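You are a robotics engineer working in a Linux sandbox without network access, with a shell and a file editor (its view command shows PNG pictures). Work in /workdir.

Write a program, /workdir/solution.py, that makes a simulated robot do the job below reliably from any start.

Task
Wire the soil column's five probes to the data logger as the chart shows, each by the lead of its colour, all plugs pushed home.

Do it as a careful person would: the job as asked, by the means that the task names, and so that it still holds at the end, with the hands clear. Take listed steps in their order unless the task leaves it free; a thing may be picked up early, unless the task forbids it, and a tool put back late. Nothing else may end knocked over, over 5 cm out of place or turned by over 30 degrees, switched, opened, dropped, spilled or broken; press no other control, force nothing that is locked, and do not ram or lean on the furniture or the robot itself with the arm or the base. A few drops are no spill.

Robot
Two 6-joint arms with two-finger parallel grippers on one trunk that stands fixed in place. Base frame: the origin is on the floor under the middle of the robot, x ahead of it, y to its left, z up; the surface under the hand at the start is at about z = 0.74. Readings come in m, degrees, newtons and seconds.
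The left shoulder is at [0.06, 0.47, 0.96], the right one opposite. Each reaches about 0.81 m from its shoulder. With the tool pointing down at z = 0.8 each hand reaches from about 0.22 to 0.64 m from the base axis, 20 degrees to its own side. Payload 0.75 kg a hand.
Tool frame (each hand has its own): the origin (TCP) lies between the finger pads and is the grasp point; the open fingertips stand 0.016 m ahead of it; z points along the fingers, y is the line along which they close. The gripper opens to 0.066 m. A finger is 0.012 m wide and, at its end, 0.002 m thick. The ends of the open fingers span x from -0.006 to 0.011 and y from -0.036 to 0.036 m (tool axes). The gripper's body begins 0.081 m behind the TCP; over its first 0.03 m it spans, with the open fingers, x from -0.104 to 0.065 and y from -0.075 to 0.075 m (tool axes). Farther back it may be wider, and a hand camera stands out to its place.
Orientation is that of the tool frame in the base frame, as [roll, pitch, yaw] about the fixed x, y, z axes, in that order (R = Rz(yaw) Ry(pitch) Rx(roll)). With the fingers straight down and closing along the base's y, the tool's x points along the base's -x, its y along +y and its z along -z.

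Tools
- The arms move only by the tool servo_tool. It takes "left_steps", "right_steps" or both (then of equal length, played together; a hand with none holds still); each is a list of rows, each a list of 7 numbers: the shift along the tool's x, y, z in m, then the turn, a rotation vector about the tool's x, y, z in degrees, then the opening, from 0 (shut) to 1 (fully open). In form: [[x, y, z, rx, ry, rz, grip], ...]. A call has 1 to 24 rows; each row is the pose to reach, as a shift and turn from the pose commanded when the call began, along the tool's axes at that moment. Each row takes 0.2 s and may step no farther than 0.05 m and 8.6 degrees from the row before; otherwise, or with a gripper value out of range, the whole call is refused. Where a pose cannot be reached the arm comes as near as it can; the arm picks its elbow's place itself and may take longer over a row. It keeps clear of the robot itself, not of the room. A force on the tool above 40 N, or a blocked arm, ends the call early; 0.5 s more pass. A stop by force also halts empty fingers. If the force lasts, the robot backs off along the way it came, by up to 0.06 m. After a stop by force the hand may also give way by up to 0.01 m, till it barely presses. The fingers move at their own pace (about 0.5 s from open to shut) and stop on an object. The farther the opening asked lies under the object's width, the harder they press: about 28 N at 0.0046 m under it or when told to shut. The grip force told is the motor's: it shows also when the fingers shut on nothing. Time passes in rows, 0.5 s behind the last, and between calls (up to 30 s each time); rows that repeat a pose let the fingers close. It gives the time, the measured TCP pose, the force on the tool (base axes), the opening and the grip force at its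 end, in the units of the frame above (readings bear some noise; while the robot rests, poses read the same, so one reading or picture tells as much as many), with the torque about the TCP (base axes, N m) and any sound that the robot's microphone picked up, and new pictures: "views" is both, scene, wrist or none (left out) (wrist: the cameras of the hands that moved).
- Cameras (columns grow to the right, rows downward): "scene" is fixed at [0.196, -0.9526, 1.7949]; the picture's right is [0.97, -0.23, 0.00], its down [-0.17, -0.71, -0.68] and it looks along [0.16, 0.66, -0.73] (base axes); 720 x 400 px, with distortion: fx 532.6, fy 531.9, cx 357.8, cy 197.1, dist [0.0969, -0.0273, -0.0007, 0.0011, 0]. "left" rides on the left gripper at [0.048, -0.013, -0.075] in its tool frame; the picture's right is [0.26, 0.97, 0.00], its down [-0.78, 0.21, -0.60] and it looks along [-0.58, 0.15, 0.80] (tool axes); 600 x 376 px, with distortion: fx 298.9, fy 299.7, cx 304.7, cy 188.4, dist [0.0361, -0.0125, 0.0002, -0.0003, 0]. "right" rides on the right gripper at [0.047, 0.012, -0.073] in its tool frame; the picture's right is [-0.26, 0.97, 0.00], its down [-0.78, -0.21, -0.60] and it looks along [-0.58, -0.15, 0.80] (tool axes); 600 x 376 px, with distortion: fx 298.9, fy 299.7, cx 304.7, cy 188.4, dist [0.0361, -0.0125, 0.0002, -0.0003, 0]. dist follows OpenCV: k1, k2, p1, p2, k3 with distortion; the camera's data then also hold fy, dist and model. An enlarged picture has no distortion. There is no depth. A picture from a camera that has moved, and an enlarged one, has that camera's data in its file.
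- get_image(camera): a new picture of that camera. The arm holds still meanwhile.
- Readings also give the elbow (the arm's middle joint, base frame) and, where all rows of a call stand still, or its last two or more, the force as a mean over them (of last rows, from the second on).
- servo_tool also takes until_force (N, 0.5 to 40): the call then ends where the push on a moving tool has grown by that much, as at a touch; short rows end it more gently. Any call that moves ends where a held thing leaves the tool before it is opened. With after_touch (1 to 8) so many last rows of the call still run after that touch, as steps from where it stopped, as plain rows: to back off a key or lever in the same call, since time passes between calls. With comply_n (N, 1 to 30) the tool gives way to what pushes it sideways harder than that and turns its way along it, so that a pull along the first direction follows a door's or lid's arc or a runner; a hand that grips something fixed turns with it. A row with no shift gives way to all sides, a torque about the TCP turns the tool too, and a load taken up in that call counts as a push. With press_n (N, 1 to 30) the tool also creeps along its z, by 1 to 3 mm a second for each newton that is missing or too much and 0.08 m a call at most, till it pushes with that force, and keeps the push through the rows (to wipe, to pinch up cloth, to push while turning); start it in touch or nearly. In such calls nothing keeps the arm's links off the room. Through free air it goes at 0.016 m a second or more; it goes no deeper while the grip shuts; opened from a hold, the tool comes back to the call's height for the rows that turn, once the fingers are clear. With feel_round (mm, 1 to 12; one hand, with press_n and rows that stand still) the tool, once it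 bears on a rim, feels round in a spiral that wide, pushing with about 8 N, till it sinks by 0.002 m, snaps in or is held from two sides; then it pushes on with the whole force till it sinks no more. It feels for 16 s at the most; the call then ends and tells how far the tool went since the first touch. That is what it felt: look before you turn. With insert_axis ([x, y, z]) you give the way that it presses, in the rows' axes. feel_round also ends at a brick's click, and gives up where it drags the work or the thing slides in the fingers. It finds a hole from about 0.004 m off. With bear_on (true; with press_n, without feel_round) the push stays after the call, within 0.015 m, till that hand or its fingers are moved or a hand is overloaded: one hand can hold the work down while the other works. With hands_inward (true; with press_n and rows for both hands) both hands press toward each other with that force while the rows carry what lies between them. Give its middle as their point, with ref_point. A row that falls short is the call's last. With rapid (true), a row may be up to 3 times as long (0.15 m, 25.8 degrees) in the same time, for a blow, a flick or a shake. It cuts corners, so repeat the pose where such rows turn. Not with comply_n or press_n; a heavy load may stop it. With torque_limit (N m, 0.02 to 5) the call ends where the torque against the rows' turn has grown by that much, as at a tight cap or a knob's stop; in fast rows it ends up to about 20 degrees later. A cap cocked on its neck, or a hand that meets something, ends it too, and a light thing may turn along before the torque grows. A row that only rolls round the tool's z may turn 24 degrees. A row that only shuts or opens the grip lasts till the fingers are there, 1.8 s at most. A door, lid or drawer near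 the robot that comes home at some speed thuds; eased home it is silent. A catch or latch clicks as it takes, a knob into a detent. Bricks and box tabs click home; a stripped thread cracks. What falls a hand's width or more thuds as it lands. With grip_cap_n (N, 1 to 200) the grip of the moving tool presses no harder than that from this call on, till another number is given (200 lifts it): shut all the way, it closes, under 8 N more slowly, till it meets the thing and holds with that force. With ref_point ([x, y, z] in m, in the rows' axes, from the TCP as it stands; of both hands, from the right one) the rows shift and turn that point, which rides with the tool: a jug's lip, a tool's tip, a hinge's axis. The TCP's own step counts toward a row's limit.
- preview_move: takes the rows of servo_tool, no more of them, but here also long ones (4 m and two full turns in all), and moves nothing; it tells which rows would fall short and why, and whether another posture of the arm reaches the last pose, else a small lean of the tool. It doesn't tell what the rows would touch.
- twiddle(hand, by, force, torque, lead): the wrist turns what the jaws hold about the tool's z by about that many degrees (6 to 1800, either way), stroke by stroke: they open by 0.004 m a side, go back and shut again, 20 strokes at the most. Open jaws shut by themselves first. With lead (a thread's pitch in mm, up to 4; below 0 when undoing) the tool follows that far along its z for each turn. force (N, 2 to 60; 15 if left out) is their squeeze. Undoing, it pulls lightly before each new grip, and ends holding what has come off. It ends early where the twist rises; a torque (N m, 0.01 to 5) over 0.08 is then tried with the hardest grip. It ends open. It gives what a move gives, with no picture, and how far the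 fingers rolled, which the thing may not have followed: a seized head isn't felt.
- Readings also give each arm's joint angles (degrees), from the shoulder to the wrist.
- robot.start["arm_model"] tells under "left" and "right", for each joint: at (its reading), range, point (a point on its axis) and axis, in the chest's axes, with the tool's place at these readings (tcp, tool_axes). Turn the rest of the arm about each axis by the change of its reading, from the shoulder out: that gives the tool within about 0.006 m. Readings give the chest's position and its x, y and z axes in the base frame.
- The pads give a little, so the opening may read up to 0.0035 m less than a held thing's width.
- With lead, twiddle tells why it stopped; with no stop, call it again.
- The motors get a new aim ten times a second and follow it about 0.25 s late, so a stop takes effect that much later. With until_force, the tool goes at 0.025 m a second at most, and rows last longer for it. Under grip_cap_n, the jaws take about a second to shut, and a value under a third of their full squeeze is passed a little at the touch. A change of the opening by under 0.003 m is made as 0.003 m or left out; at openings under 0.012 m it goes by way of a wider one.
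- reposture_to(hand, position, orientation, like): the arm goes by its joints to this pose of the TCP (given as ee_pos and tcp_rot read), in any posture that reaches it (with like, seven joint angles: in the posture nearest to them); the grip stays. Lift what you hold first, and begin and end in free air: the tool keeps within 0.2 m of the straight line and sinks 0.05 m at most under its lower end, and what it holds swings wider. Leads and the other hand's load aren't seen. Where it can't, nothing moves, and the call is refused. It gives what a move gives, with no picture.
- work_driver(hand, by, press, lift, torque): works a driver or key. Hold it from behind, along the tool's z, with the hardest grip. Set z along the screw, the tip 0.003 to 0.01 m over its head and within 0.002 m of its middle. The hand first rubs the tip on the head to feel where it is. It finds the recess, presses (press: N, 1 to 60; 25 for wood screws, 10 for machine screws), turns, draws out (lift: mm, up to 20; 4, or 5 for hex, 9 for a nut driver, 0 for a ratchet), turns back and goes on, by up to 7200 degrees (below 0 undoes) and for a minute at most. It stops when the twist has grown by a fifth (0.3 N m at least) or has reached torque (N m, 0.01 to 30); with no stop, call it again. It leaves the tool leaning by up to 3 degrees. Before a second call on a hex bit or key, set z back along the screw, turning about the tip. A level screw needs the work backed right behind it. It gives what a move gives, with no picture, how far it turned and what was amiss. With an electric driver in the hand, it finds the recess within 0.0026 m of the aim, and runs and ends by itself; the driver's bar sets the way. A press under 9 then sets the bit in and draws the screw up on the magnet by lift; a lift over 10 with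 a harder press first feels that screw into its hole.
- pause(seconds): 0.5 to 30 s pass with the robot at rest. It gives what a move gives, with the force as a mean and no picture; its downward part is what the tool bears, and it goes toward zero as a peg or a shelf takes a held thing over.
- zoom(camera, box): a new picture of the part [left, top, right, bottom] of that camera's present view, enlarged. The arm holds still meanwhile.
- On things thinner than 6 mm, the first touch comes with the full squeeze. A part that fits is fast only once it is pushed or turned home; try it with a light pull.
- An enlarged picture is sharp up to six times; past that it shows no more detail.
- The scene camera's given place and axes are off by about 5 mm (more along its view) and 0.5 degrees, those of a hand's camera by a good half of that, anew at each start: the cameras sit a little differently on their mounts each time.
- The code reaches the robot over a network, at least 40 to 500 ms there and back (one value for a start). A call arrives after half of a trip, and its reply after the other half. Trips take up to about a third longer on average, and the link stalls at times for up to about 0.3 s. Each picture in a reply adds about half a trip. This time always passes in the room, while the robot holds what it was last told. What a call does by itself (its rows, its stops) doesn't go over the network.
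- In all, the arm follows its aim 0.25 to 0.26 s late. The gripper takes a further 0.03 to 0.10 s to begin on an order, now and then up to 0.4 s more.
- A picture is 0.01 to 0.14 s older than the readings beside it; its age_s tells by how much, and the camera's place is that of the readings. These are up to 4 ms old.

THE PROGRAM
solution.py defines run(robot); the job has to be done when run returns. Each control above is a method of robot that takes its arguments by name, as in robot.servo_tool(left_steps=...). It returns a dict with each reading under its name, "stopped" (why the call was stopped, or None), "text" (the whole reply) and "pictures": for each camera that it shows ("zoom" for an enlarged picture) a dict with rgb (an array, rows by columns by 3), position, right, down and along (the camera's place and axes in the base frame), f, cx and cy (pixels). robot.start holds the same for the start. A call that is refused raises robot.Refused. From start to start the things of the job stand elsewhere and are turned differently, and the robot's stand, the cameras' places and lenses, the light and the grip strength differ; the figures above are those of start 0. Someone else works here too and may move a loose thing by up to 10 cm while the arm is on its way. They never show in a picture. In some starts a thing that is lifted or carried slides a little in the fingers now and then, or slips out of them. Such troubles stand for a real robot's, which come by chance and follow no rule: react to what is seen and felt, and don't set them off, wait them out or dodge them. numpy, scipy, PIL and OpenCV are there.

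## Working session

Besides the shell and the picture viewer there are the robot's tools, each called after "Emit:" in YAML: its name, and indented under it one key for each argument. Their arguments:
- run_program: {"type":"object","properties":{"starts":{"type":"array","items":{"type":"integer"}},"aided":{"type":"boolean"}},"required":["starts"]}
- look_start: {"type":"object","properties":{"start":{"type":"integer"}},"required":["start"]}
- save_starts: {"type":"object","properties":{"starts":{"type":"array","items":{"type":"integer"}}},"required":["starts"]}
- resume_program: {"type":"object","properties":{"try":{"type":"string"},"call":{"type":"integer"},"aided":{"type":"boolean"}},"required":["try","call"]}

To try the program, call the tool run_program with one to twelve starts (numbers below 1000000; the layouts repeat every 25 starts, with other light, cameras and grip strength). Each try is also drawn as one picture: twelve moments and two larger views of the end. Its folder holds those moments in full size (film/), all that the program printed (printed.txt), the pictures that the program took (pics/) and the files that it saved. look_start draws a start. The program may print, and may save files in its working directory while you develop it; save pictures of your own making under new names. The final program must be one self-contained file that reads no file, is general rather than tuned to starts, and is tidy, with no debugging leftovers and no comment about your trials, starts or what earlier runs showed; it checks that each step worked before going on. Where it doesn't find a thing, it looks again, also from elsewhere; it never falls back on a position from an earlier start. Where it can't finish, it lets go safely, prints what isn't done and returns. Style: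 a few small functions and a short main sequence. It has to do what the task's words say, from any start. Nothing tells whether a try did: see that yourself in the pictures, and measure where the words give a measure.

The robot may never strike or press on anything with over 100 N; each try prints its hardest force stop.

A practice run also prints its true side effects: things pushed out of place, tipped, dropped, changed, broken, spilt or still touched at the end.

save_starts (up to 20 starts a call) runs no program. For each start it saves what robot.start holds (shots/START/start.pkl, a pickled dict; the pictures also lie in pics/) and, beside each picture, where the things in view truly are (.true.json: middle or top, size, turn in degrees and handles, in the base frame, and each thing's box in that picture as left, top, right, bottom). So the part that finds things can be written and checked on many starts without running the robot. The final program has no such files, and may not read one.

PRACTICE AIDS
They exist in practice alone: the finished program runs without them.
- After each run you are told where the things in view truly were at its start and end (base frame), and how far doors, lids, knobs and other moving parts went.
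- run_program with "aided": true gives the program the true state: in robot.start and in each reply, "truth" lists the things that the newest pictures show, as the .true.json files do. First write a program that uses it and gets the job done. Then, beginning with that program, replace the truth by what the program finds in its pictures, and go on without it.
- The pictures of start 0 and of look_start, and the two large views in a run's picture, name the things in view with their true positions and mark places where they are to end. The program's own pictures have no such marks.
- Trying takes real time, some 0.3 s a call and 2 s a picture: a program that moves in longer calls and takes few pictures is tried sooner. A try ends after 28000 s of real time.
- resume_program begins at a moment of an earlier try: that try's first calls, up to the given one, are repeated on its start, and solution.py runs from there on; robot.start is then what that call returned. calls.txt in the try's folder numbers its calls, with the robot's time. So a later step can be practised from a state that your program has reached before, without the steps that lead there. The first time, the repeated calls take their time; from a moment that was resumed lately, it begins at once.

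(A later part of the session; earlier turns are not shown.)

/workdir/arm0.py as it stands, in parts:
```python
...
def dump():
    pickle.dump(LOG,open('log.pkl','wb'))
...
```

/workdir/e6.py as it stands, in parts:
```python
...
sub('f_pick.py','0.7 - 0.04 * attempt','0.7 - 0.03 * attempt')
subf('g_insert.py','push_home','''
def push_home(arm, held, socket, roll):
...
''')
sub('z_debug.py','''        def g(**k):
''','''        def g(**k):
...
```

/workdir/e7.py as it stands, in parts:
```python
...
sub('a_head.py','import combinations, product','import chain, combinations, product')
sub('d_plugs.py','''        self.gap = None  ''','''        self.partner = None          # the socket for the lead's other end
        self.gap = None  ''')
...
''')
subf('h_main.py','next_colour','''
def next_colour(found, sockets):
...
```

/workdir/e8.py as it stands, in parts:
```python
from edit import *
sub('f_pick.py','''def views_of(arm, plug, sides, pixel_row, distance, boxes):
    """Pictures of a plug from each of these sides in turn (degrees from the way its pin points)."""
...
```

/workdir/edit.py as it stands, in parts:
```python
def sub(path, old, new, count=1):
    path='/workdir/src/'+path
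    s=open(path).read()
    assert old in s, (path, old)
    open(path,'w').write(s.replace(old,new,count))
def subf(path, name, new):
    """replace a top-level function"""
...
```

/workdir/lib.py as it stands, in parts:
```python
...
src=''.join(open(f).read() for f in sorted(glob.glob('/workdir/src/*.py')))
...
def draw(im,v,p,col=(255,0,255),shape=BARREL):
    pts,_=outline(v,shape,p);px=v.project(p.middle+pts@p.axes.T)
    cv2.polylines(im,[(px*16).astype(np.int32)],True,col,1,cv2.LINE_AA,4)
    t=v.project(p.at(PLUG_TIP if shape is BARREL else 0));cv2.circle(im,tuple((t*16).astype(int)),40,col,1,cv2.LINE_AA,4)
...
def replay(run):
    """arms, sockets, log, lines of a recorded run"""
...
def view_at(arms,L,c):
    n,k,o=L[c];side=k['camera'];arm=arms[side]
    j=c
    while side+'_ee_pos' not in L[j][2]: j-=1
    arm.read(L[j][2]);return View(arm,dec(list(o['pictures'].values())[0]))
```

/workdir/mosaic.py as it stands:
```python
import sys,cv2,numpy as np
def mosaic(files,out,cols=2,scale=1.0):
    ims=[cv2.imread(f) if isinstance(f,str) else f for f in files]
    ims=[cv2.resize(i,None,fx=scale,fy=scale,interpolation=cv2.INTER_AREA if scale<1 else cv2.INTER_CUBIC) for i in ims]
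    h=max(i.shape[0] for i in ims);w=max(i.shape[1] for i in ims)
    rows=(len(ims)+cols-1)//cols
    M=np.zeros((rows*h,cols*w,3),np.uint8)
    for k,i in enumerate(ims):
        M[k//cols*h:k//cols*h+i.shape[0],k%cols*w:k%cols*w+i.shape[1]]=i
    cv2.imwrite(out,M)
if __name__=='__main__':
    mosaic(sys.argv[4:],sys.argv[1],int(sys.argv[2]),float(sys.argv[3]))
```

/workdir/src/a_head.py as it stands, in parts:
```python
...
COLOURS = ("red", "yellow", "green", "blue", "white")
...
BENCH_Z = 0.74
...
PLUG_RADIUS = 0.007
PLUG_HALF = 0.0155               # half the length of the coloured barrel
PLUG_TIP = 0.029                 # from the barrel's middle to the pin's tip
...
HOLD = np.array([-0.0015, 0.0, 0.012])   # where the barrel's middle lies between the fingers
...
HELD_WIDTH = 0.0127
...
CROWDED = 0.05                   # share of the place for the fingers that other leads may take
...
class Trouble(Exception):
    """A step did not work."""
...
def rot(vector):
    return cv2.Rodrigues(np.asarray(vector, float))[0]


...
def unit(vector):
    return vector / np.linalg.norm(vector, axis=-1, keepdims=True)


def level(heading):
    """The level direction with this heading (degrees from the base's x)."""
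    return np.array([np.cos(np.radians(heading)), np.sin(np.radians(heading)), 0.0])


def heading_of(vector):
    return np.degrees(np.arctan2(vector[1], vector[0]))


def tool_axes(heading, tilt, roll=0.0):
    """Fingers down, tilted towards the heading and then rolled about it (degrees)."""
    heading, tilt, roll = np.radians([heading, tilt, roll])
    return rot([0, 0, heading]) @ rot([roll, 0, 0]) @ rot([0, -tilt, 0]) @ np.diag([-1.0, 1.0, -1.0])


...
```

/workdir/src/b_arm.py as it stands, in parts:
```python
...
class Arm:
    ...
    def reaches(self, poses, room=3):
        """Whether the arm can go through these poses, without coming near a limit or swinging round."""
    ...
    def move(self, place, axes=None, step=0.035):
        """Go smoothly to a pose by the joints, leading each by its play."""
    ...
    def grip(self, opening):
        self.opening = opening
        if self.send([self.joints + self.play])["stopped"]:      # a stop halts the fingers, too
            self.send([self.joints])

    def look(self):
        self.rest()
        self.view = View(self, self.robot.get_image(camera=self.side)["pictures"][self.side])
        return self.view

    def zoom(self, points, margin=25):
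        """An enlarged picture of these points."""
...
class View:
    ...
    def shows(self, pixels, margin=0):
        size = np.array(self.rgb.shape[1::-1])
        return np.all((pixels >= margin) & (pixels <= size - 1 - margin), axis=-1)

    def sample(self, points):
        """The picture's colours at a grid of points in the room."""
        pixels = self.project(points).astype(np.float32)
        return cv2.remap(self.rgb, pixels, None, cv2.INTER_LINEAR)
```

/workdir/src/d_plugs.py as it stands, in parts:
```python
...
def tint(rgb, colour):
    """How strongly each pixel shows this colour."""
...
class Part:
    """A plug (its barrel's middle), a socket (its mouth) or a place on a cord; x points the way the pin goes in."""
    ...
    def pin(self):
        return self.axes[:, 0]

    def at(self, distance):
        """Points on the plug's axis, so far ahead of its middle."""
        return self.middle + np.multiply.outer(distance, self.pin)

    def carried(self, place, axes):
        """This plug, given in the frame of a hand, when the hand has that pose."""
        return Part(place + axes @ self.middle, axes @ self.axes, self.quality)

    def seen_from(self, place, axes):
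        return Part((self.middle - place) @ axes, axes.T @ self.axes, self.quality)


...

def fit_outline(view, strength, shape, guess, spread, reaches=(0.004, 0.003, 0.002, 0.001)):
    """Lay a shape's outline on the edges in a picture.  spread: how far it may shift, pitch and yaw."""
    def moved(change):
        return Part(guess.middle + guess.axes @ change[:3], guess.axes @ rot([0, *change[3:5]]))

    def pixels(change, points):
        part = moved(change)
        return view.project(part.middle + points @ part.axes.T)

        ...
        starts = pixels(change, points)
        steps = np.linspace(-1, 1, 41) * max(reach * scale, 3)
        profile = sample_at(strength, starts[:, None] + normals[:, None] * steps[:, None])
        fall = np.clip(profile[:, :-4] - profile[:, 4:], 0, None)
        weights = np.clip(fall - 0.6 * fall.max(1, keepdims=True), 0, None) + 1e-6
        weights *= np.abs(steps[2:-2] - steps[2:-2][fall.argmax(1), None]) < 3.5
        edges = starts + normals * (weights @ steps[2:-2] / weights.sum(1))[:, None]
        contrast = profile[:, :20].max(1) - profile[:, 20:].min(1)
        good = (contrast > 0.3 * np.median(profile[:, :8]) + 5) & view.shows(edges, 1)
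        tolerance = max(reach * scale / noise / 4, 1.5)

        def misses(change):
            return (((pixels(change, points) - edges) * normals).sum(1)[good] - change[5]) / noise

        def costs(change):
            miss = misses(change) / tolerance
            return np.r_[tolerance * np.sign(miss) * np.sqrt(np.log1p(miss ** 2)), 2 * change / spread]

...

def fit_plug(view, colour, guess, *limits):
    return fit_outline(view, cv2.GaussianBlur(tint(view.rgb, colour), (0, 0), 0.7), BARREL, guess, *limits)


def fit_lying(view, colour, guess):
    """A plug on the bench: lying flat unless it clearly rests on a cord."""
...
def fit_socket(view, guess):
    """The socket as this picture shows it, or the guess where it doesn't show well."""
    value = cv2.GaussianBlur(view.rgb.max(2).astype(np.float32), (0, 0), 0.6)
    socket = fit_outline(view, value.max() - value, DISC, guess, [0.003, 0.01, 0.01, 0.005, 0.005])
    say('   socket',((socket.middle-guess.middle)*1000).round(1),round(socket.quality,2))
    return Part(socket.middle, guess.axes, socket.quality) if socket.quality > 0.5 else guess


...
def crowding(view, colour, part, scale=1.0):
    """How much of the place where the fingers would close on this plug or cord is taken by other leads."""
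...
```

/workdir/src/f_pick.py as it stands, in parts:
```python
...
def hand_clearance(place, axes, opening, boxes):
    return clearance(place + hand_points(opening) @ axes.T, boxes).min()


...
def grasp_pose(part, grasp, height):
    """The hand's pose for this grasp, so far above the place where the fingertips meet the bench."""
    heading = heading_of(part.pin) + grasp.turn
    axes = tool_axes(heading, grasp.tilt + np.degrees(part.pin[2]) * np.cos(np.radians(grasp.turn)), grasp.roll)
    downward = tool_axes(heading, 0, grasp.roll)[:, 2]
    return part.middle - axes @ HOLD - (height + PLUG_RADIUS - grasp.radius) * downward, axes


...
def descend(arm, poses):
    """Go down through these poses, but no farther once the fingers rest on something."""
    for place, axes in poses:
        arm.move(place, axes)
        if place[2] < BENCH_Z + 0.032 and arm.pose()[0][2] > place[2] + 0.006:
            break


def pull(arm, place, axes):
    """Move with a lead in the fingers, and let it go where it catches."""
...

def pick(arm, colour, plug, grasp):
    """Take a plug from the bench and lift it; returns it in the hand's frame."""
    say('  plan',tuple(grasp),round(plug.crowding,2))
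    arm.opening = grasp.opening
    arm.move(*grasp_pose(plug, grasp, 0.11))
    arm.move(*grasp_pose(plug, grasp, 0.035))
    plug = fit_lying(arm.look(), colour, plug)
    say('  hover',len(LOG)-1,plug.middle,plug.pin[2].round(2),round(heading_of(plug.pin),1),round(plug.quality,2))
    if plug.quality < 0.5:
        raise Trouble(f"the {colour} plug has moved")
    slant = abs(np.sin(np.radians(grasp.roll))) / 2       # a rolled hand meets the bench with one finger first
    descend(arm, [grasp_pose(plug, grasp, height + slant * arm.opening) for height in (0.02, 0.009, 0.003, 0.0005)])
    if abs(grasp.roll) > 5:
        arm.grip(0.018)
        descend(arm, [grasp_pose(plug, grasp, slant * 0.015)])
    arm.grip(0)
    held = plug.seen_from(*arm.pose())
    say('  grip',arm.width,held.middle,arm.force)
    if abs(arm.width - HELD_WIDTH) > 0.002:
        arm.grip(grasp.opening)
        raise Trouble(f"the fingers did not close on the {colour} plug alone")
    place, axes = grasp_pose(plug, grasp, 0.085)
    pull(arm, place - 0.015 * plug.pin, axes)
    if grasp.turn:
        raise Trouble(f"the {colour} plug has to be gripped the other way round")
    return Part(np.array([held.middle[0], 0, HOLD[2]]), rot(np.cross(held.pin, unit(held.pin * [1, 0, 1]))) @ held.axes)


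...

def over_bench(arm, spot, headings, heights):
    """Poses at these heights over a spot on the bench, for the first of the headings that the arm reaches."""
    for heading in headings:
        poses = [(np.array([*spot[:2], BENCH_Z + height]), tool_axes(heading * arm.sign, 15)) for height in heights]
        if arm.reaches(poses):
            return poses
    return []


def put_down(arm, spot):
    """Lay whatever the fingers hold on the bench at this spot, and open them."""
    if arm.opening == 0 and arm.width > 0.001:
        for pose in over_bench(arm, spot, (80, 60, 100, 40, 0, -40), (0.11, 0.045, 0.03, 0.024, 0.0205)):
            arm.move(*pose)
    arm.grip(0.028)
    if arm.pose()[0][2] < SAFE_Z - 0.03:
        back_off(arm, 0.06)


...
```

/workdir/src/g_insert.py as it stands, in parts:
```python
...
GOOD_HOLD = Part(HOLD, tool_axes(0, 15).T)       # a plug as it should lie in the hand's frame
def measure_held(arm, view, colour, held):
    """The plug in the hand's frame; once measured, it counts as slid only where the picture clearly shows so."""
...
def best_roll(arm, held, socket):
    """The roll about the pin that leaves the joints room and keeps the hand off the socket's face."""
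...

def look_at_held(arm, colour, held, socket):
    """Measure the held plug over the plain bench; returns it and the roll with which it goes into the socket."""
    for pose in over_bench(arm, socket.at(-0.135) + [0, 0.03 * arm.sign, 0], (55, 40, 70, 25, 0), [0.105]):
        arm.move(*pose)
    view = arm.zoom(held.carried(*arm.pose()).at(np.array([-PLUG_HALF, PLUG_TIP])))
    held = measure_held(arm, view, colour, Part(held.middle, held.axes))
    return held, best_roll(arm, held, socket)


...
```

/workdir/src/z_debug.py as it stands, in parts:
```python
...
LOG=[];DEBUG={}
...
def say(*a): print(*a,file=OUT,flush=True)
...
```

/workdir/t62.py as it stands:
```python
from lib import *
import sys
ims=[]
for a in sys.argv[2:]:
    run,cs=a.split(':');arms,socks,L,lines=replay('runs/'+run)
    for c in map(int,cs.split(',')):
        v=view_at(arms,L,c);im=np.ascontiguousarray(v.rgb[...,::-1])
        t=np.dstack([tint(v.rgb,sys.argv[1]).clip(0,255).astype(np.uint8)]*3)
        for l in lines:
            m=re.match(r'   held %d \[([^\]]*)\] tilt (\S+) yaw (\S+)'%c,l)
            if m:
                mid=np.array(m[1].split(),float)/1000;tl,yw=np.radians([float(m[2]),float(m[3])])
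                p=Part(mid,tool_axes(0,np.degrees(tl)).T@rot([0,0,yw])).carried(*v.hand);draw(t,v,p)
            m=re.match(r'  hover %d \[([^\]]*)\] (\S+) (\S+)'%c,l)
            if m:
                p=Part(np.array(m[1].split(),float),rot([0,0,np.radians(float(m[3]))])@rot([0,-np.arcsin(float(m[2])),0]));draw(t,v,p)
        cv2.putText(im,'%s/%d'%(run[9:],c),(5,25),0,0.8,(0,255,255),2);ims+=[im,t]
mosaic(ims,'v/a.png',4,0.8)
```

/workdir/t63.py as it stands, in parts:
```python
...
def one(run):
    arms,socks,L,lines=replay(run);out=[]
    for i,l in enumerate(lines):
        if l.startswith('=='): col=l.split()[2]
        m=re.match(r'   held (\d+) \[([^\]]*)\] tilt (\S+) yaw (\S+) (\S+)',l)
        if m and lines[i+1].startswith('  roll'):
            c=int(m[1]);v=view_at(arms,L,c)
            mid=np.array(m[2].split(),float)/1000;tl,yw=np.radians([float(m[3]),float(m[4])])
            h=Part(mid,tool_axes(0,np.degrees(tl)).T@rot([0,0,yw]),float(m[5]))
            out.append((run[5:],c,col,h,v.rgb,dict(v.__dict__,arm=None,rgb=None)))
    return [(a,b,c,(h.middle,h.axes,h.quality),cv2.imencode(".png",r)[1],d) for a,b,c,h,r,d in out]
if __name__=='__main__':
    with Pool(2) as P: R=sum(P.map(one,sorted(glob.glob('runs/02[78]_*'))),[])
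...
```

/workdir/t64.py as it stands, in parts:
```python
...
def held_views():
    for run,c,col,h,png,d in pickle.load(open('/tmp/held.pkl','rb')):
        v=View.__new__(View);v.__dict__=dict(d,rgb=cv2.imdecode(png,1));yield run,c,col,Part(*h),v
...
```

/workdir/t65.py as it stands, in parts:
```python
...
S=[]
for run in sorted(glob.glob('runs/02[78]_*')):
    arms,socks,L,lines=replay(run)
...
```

View /workdir/v/a.png

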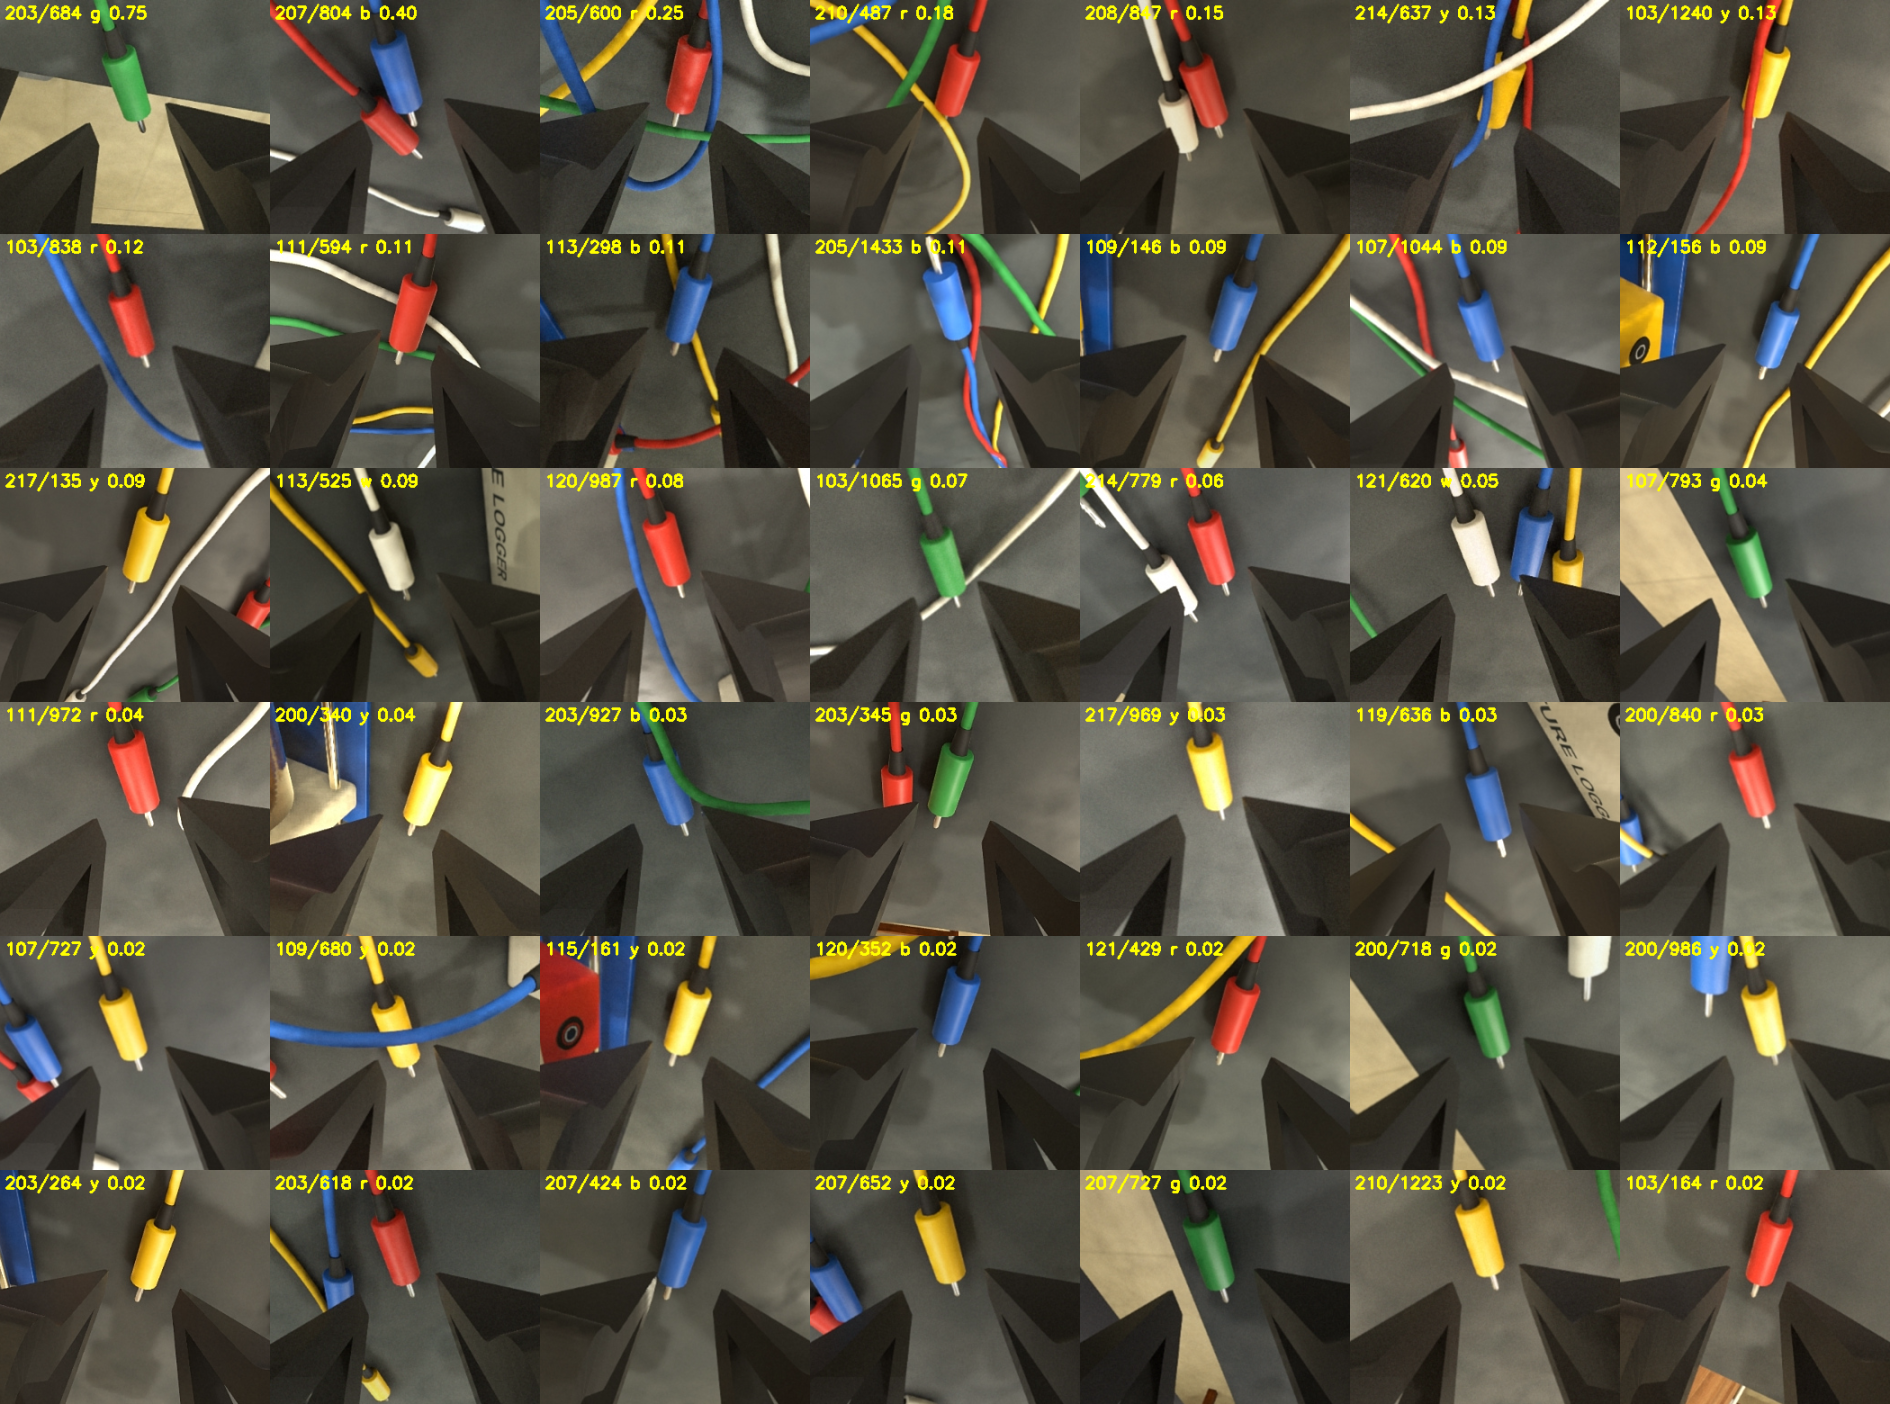

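```bash
cd /workdir && cat > t66.py <<'EOF'
from t64 import *
import lib
lib.say=lambda *a:None
class A: width=HELD_WIDTH
V=[x for x in held_views() if x[2]=='white']
def runall():
    return [measure_held(A,v,col,Part(HOLD,GOOD_HOLD.axes)) if True else 0 for run,c,col,h,v in V]
def safe():
    out=[]
    for run,c,col,h,v in V:
        try: out.append(lib.measure_held(A,v,col,Part(HOLD,GOOD_HOLD.axes)))
        except Trouble: out.append(h)
    return out
a=safe()
import inspect
s=lib.src[lib.src.index('def fit_outline'):lib.src.index('def fit_plug')].replace('contrast > 0.3 * np.median(profile[:, :8]) + 5','contrast > min(0.3 * np.median(profile[:, :8]) + 5, LIM)')
exec(s,lib.__dict__)
lib.LIM=30;b=safe()
ims=[]
for (run,c,col,h,v),p,q in zip(V,a,b):
    d=(q.at(PLUG_TIP)-p.at(PLUG_TIP))*1000
    if np.abs(d).max()>0.35 or p.quality<0.55:
        print(run[9:],c,round(p.quality,2),round(q.quality,2),d.round(1),np.degrees(np.arctan2([p.pin[2],q.pin[2]],[-p.pin[0],-q.pin[0]])).round(1))
        im=np.ascontiguousarray(v.rgb[...,::-1]);draw(im,v,p.carried(*v.hand));draw(im,v,q.carried(*v.hand),(0,160,0));cv2.putText(im,'%s/%d'%(run[14:],c),(155,25),0,0.8,(0,255,255),2);ims.append(im[:,150:450])
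mosaic(ims[:18],'v/a.png',6,1.0)
EOF
python t66.py
```

```text
103 994 0.42 0.72 [ 0.5 -0.3  2.5] [10.4 14.2]
104 905 0.69 0.72 [ 1.   0.  -0.1] [12.6 15.1]
107 505 0.72 0.75 [ 0.7 -0.1 -0.2] [14.6 16. ]
107 903 0.5 0.73 [-0.1  0.  -0. ] [15.7 15.5]
111 903 0.45 0.64 [-0.  -1.6  3.7] [11.5 14.7]
111 1063 0.45 0.7 [-0.7 -0.1 -0.6] [16.3 13.9]
115 396 0.69 0.73 [ 0.4  0.  -0.1] [13.5 14.4]
119 491 0.72 0.69 [ 0.5 -0.1 -0.1] [14.5 15.7]
119 842 0.48 0.75 [ 1.  -0.3  5.1] [ 6.8 14.6]
119 878 0.45 0.66 [ 1.  -0.3  5.6] [ 5.9 14.5]
119 1154 0.42 0.72 [ -1.6  -0.6 -15.4] [40.5 14.7]
119 1244 0.44 0.69 [ 3.2 -0.4  0.7] [1.7 0.9]
119 1306 0.42 0.75 [0.2 0.  0.8] [ 9.6 11.3]
120 712 0.48 0.78 [ 0.2  0.2 -0.3] [15.4 15.9]
124 852 0.66 0.77 [ 0.4  0.1 -0.2] [13.6 14.4]
200 923 0.52 0.75 [ 0.2 -0.  -0.1] [13.3 13.7]
201 427 0.69 0.69 [ 0.4 -0.1 -0.1] [13.6 14.4]
205 972 0.72 0.78 [-0.5  0.   0. ] [12.5 11. ]
210 765 0.47 0.7 [ 6.8 -0.2 12.2] [16.4 37.7]
210 811 0.72 0.77 [-0.6 -0.1  0.5] [37.7 37. ]
210 855 0.7 0.78 [-0.5 -0.1  0.5] [37.7 37.1]
214 949 0.47 0.66 [0.3 0.2 0.1] [15.  15.9]
217 682 0.41 0.61 [ 0.2 -0.6  4.7] [1.2 9.7]
217 720 0.41 0.72 [0.4 0.  0.9] [7.5 9.4]
217 756 0.42 0.73 [ 0.2  0.  -0.4] [8.7 9.3]
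217 1175 0.44 0.75 [0.4 0.1 0.4] [12.5 14.2]
```

View /workdir/v/a.png

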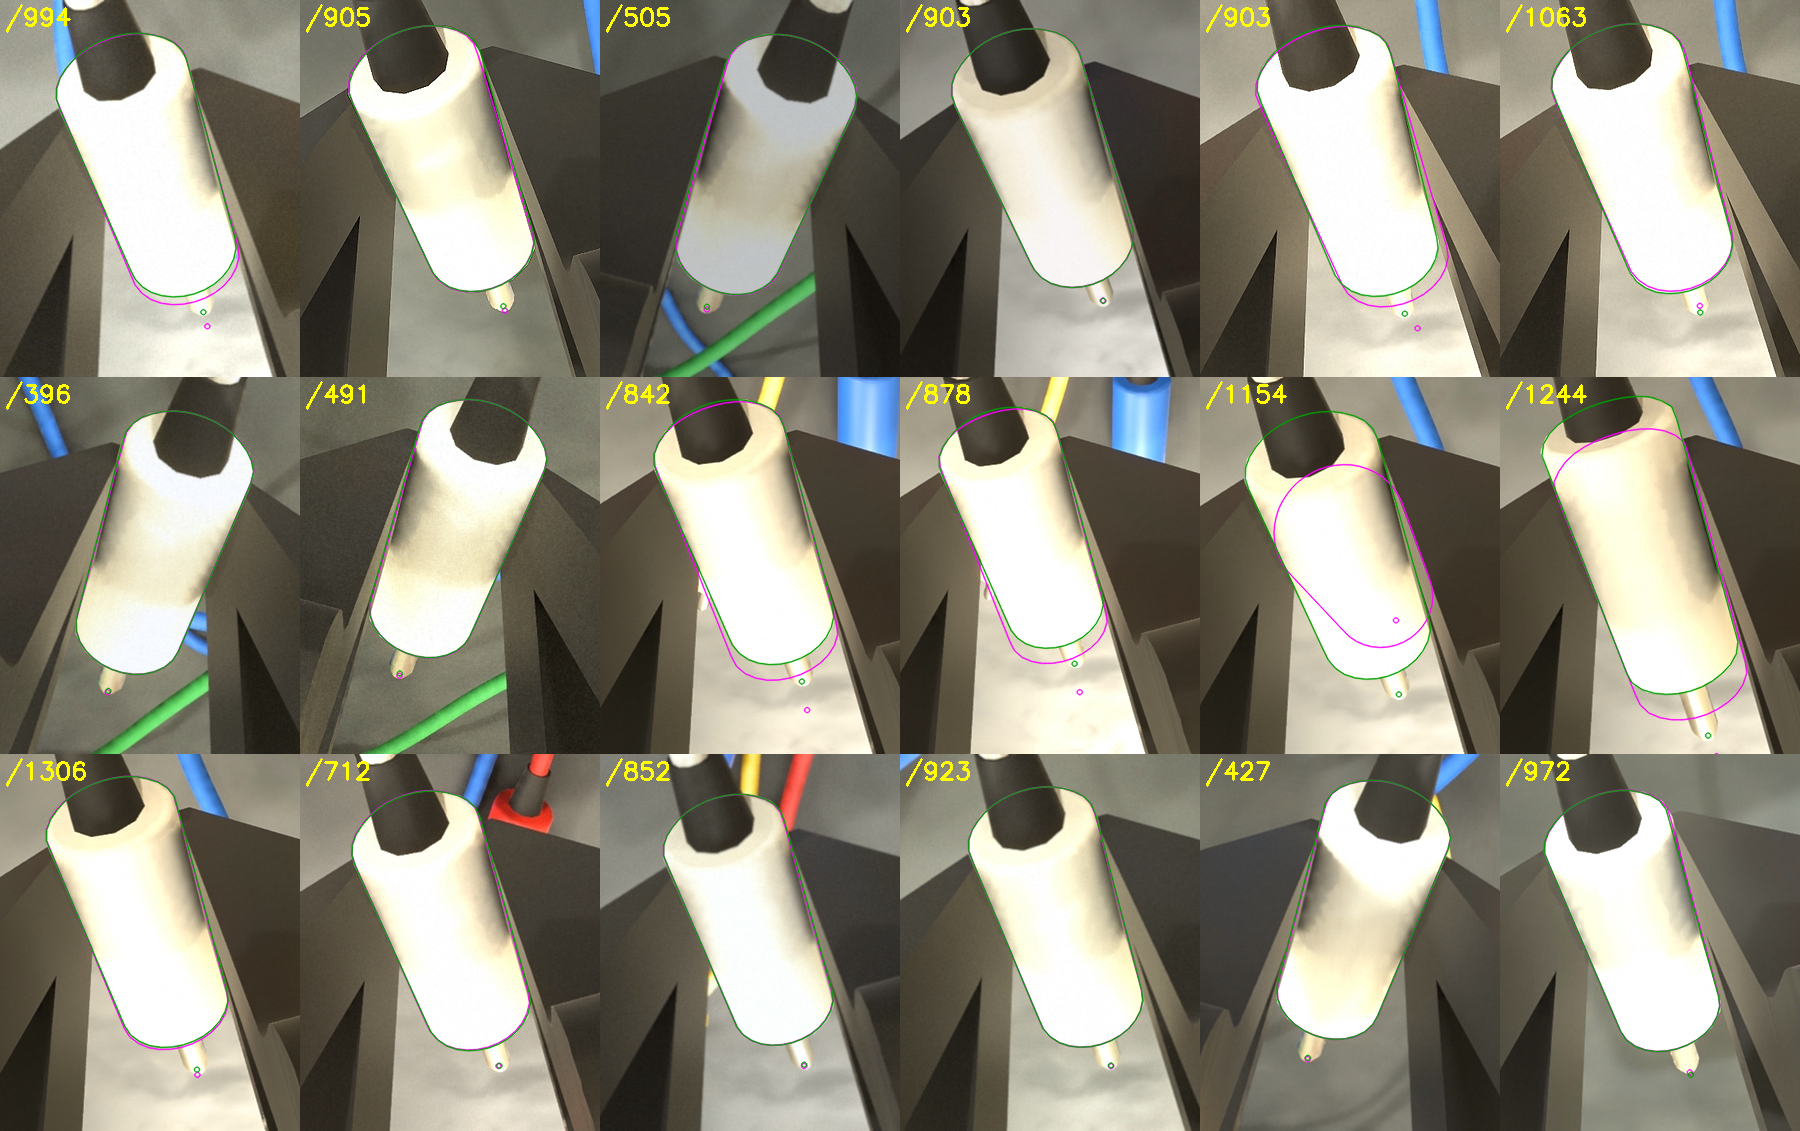

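```bash
cd /workdir && cat > t67.py <<'EOF'
from lib import *
import lib,sys
from multiprocessing import Pool
lib.say=lambda *a:None
class A: width=HELD_WIDTH
s0=lib.src[lib.src.index('def fit_outline'):lib.src.index('def fit_plug')]
s1=s0.replace('contrast > 0.3 * np.median(profile[:, :8]) + 5','contrast > 0.15 / noise * np.median(profile[:, :8]) + 5')
assert s0!=s1
def one(run):
    arms,socks,L,lines=replay(run);out=[];chains=[]
    for i,l in enumerate(lines):
        if l.startswith('=='): side,col=l.split()[1:3]
        m=re.match(r'   held (\d+) ',l)
        if m and lines[i+1].startswith('  roll'): chains.append((side,col,[int(m[1])]))
        elif m and lines[i+1].startswith('   socket'): chains[-1][2].append(int(m[1]))
    for side,col,cs in chains:
        res=[]
        vs=[view_at(arms,L,c) for c in cs]
        for s in (s0,s1):
            exec(s,lib.__dict__);h=Part(HOLD,GOOD_HOLD.axes);r=[];k=socks[side][col]
            try:
                for j,v in enumerate(vs):
                    h=lib.measure_held(A,v,col,h)
                    if j: k=lib.fit_socket(v,k)
                    r.append(np.r_[h.at(PLUG_TIP)*1000,h.quality,(k.middle-socks[side][col].middle)*1000])
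            except Trouble: pass
            res.append(np.array(r))
        out.append((run[14:],col,cs,res))
    return out
if __name__=='__main__':
    with Pool(2) as P: R=sum(P.map(one,sorted(glob.glob('runs/02[78]_*'))),[])
    pickle.dump(R,open('/tmp/r67.pkl','wb'))
    for run,col,cs,(a,b) in R:
        if len(a)!=len(b): print(run,col,cs,'len',len(a),len(b));continue
        if len(a) and (np.abs(a[-1,:3]-b[-1,:3]).max()>0.9 or np.abs(a[-1,4:]-b[-1,4:]).max()>0.6):
            print(run,col,cs,'old',a[:,[0,2,3]].round(1).tolist(),'new',b[:,[0,2,3]].round(1).tolist(),'sock',np.abs(a[-1,4:]-b[-1,4:]).max().round(1))
    for i in (0,1):
        j=np.array([np.abs(np.diff(r[3][i][:,:3],axis=0)).max() for r in R if len(r[3][i])>1]);print(len(j),np.percentile(j,[50,80,90,95]).round(2),(j>1.5).sum())
EOF
time python t67.py
```

```text
103 white [994, 999, 1006] old [[-30.2, 15.4, 0.4], [-30.2, 15.4, 0.4], [-30.2, 15.4, 0.4]] new [[-29.7, 17.9, 0.7], [-29.7, 17.9, 0.7], [-29.7, 17.9, 0.7]] sock 0.0
103 yellow [1324, 1332, 1340] old [[-33.6, 19.0, 0.7], [-33.1, 19.2, 0.7], [-33.1, 19.2, 0.7]] new [[-33.7, 18.9, 0.8], [-33.6, 19.2, 0.7], [-34.3, 19.4, 0.7]] sock 0.0
109 yellow [694, 701, 708] old [[-27.5, 23.4, 0.6], [-27.5, 23.4, 0.6], [-27.5, 23.4, 0.6]] new [[-31.0, 37.9, 0.5], [-27.5, 25.1, 0.6], [-27.5, 25.1, 0.6]] sock 0.2
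111 white [903, 910, 918] len 0 3
119 white [842, 850, 854] old [[-31.7, 14.4, 0.5], [-31.7, 14.4, 0.5], [-31.7, 14.4, 0.5]] new [[-30.7, 19.5, 0.7], [-30.6, 18.9, 0.8], [-30.6, 18.9, 0.8]] sock 0.0
119 white [878] old [[-31.7, 14.0, 0.5]] new [[-30.5, 20.0, 0.6]] sock 0.0
119 white [1154, 1163, 1170] len 0 3
119 white [1244] old [[-32.2, 6.5, 0.4]] new [[-28.9, 7.2, 0.7]] sock 0.0
200 white [500, 507, 514] old [[-29.7, 18.9, 0.7], [-29.7, 18.9, 0.7], [-29.7, 18.9, 0.7]] new [[-29.7, 18.9, 0.8], [-31.2, 19.7, 0.7], [-31.2, 19.7, 0.7]] sock 0.0
200 yellow [998, 1007, 1015] old [[-28.9, 17.9, 0.6], [-28.9, 17.9, 0.6], [-28.9, 17.9, 0.6]] new [[-28.8, 18.1, 0.6], [-28.8, 18.1, 0.6], [-30.0, 19.3, 0.7]] sock 0.0
210 white [765, 773, 779] old [[-33.3, 22.7, 0.5], [-28.4, 33.4, 0.6], [-28.4, 33.4, 0.6]] new [[-26.5, 35.0, 0.7], [-26.5, 35.0, 0.7], [-26.5, 35.0, 0.7]] sock 0.0
210 yellow [1235, 1240] old [[-29.1, 17.6, 0.6], [-30.2, 17.0, 0.7]] new [[-29.1, 17.6, 0.6], [-29.1, 17.6, 0.6]] sock 0.0
217 white [682, 691, 699] old [[-32.7, 12.4, 0.4], [-32.7, 12.4, 0.4], [-32.7, 12.4, 0.4]] new [[-32.5, 16.7, 0.5], [-32.5, 16.7, 0.5], [-32.5, 16.7, 0.5]] sock 0.0
217 white [720, 729, 733] old [[-32.5, 16.3, 0.4], [-32.5, 16.3, 0.4], [-32.5, 16.3, 0.4]] new [[-32.2, 17.2, 0.7], [-32.2, 17.2, 0.7], [-32.2, 17.2, 0.7]] sock 0.0
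242 [0.41 0.64 0.77 1.12] 6
244 [0.44 0.65 0.78 1.09] 6
real	0m47.682s
user	1m32.920s
sys	0m1.299s
```

```bash
cd /workdir && sed -i "s|'contrast > 0.15 / noise \* np.median(profile\[:, :8\]) + 5'|'contrast > min(0.3 * np.median(profile[:, :8]) + 5, 50 / noise)'|" t67.py && python t67.py; python t62.py yellow 027_start109:694,701 028_start200:998,1015
```

```text
103 white [994, 999, 1006] old [[-30.2, 15.4, 0.4], [-30.2, 15.4, 0.4], [-30.2, 15.4, 0.4]] new [[-29.7, 17.9, 0.7], [-29.7, 17.9, 0.7], [-29.7, 17.9, 0.7]] sock 0.0
111 white [903, 910, 918] len 0 3
119 white [842, 850, 854] old [[-31.7, 14.4, 0.5], [-31.7, 14.4, 0.5], [-31.7, 14.4, 0.5]] new [[-30.7, 19.5, 0.7], [-30.6, 18.9, 0.7], [-30.6, 18.9, 0.7]] sock 0.0
119 white [878] old [[-31.7, 14.0, 0.5]] new [[-30.5, 19.8, 0.5]] sock 0.0
119 white [1154, 1163, 1170] len 0 3
119 white [1244] old [[-32.2, 6.5, 0.4]] new [[-28.8, 7.4, 0.7]] sock 0.0
200 white [500, 507, 514] old [[-29.7, 18.9, 0.7], [-29.7, 18.9, 0.7], [-29.7, 18.9, 0.7]] new [[-29.7, 18.9, 0.8], [-31.2, 19.7, 0.7], [-31.2, 19.7, 0.7]] sock 0.0
217 white [682, 691, 699] old [[-32.7, 12.4, 0.4], [-32.7, 12.4, 0.4], [-32.7, 12.4, 0.4]] new [[-32.7, 16.4, 0.5], [-32.7, 16.4, 0.5], [-32.7, 16.4, 0.5]] sock 0.0
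217 white [720, 729, 733] old [[-32.5, 16.3, 0.4], [-32.5, 16.3, 0.4], [-32.5, 16.3, 0.4]] new [[-32.2, 17.7, 0.6], [-32.2, 17.7, 0.6], [-32.2, 17.7, 0.6]] sock 0.0
242 [0.41 0.64 0.77 1.12] 6
244 [0.43 0.64 0.78 1.13] 6
```

View /workdir/v/a.png

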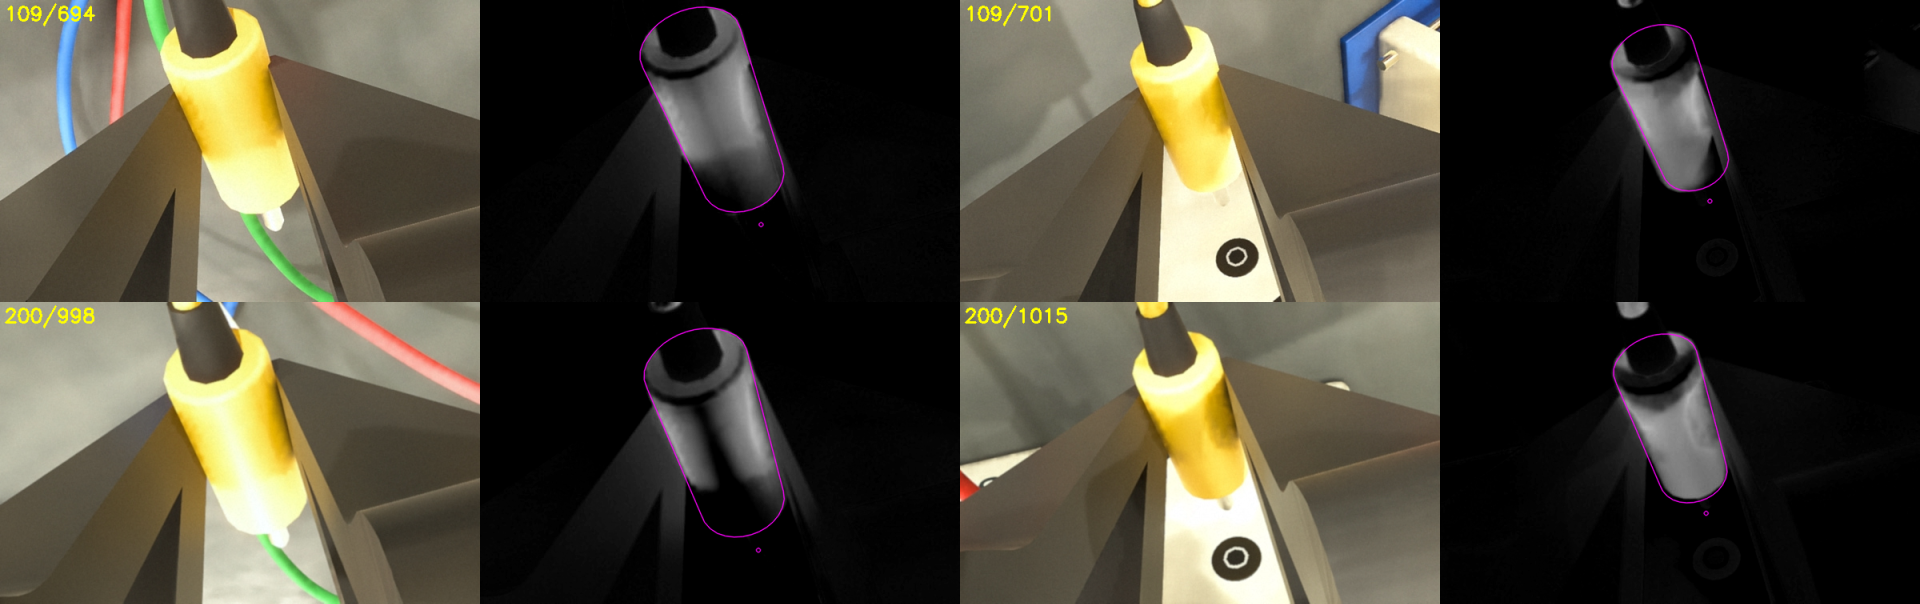

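```bash
cd /workdir && python - <<'EOF'
from edit import *
sub('d_plugs.py','''        good = (contrast > 0.3 * np.median(profile[:, :8]) + 5) & view.shows(edges, 1)
''','''        good = (contrast > min(0.3 * np.median(profile[:, :8]) + 5, 50 / noise)) & view.shows(edges, 1)
''')
subf('f_pick.py','pick','''
def lift(arm, plug, grasp, among_cords, boxes):
    """Raise a gripped plug; where other cords may lie over its pin, first draw it back from under them."""
    def back(distance, height):
        return grasp_pose(Part(plug.middle - distance * level(heading_of(plug.pin)), plug.axes), grasp, height)

    poses = [back(0.04, 0.014), back(0.04, 0.085)]
    if not (among_cords and hand_clearance(*poses[0], grasp.opening, boxes) > 0.005 and arm.reaches(poses)):
        poses = [back(0.015, 0.085)]
    say('  lift',among_cords,len(poses))
    for pose in poses:
        pull(arm, *pose)


def pick(arm, colour, plug, grasp, boxes):
    """Take a plug from the bench and lift it; returns it in the hand's frame."""
    say('  plan',tuple(grasp),round(plug.crowding,2))
    arm.opening = grasp.opening
    for height in (0.11, 0.035):
        arm.move(*grasp_pose(plug, grasp, height))
    view = arm.look()
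    plug = fit_lying(view, colour, plug)
    say('  hover',len(LOG)-1,plug.middle,plug.pin[2].round(2),round(heading_of(plug.pin),1),round(plug.quality,2))
    if plug.quality < 0.5:
        raise Trouble(f"the {colour} plug has moved")
    slant = abs(np.sin(np.radians(grasp.roll))) / 2       # a rolled hand meets the bench with one finger first
    descend(arm, [grasp_pose(plug, grasp, height + slant * arm.opening) for height in (0.02, 0.009, 0.003, 0.0005)])
    if abs(grasp.roll) > 5:
        arm.grip(0.018)
        descend(arm, [grasp_pose(plug, grasp, slant * 0.015)])
    arm.grip(0)
    held = plug.seen_from(*arm.pose())
    say('  grip',arm.width,held.middle,arm.force)
    if abs(arm.width - HELD_WIDTH) > 0.002:
        arm.grip(grasp.opening)
        raise Trouble(f"the fingers did not close on the {colour} plug alone")
    lift(arm, plug, grasp, crowding(view, colour, Part(plug.at(PLUG_TIP), plug.axes), 1.3) > CROWDED, boxes)
    if grasp.turn:
        raise Trouble(f"the {colour} plug has to be gripped the other way round")
    return Part(np.array([held.middle[0], 0, HOLD[2]]), rot(np.cross(held.pin, unit(held.pin * [1, 0, 1]))) @ held.axes)
''')
sub('h_main.py','pick(arm, colour, plug, grasp)','pick(arm, colour, plug, grasp, boxes)')
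subf('f_pick.py','over_bench','''
def over_bench(arm, spot, headings, path):
    """Poses along a path (pairs of ahead and up) over a spot on the bench, for the first heading that the arm reaches."""
    for heading in arm.sign * np.array(headings):
        poses = [(np.array([*spot[:2], BENCH_Z + height]) + ahead * level(heading), tool_axes(heading, 15))
                 for ahead, height in path]
        if arm.reaches(poses):
            return poses
    return []
''')
sub('f_pick.py','''    """Lay whatever the fingers hold on the bench at this spot, and open them."""
    if arm.opening == 0 and arm.width > 0.001:
        for pose in over_bench(arm, spot, (80, 60, 100, 40, 0, -40), (0.11, 0.045, 0.03, 0.024, 0.0205)):
''','''    """Lay whatever the fingers hold on the bench, backing onto this spot to shed other cords, and open them."""
    if arm.opening == 0 and arm.width > 0.001:
        path = (0.035, 0.11), (0.035, 0.04), (0, 0.03), (0, 0.024), (0, 0.0205)
        for pose in over_bench(arm, spot, (80, 60, 100, 40, 0, -40), path):
''')
subf('g_insert.py','look_at_held','''
def check_hold(view, colour, held):
    """See that the black boot is at the held plug's rear, and that no other cord hangs over its barrel."""
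    plug = held.carried(*view.hand)
    boot = view.sample(plug.at(-PLUG_HALF - np.linspace(0.001, 0.004, 7))[None])
    top = view.sample(plug.at(np.arange(-0.012, PLUG_HALF, 0.001))[None] + PLUG_RADIUS * plug.axes[:, 2])
    if np.median(boot.max(2)) > 0.7 * np.median(top.max(2)):
        raise Trouble(f"the {colour} plug is held the wrong way round")
    own = 45 if colour == "white" else np.maximum(tint(top, colour), 45)
    if any(np.sum(tint(top, other) > own) > 3 for other in COLOURS if other not in (colour, "white")):
        raise Trouble(f"another cord hangs on the {colour} plug")


def look_at_held(arm, colour, held, socket):
    """Measure the held plug over the plain bench; returns it and the roll with which it goes into the socket."""
    for pose in over_bench(arm, socket.at(-0.135) + [0, 0.03 * arm.sign, 0], (55, 40, 70, 25, 0), [(0, 0.105)]):
        arm.move(*pose)
    view = arm.zoom(held.carried(*arm.pose()).at(np.array([-PLUG_HALF, PLUG_TIP])))
    held = measure_held(arm, view, colour, Part(held.middle, held.axes))
    check_hold(view, colour, held)
    return held, best_roll(arm, held, socket)
''')
sub('z_debug.py','2300','1750')
EOF
cat > t68.py <<'EOF'
from t64 import *
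import lib
lib.say=lambda *a:None
class A: width=HELD_WIDTH
for run,c,col,h,v in held_views():
    try:
        g=lib.measure_held(A,v,col,Part(h.middle,h.axes));lib.check_hold(v,col,g)
    except Trouble as t: print(run,c,t)
# put-down reach
arms,socks,L,lines=replay('runs/028_start205')
for side,arm in arms.items():
  for x in (0.30,0.36,0.43,0.48):
    print(side,x,[ (round(heading_of(-p[0][1][:,0])) if p else None) for p in [over_bench(arm,[x,y*arm.sign],(80,60,100,40,0,-40),((0.035, 0.11), (0.035, 0.04), (0, 0.03), (0, 0.024), (0, 0.0205))) for y in (-0.1,0,0.1,0.2,0.3,0.4,0.5,0.58)]])
EOF
time python t68.py
```

```text
028_start205 612 another cord hangs on the red plug
028_start208 859 the red plug does not show between the fingers
028_start210 765 the white plug is held the wrong way round
028_start210 811 the white plug is held the wrong way round
028_start210 855 the white plug is held the wrong way round
left 0.3 [None, 80, 80, 80, 80, 80, 80, 80]
left 0.36 [None, 40, 80, 80, 80, 80, 80, 80]
left 0.43 [None, -40, 80, 80, 80, 80, 80, 80]
left 0.48 [None, None, 60, 80, 80, 80, 80, 80]
right 0.3 [None, -80, -80, -80, -80, -80, -80, -80]
right 0.36 [None, -60, -80, -80, -80, -80, -80, -80]
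right 0.43 [None, 0, -80, -80, -80, -80, -80, -80]
right 0.48 [None, None, -60, -80, -80, -80, -80, -80]
real	0m15.677s
user	0m15.174s
sys	0m0.692s
```

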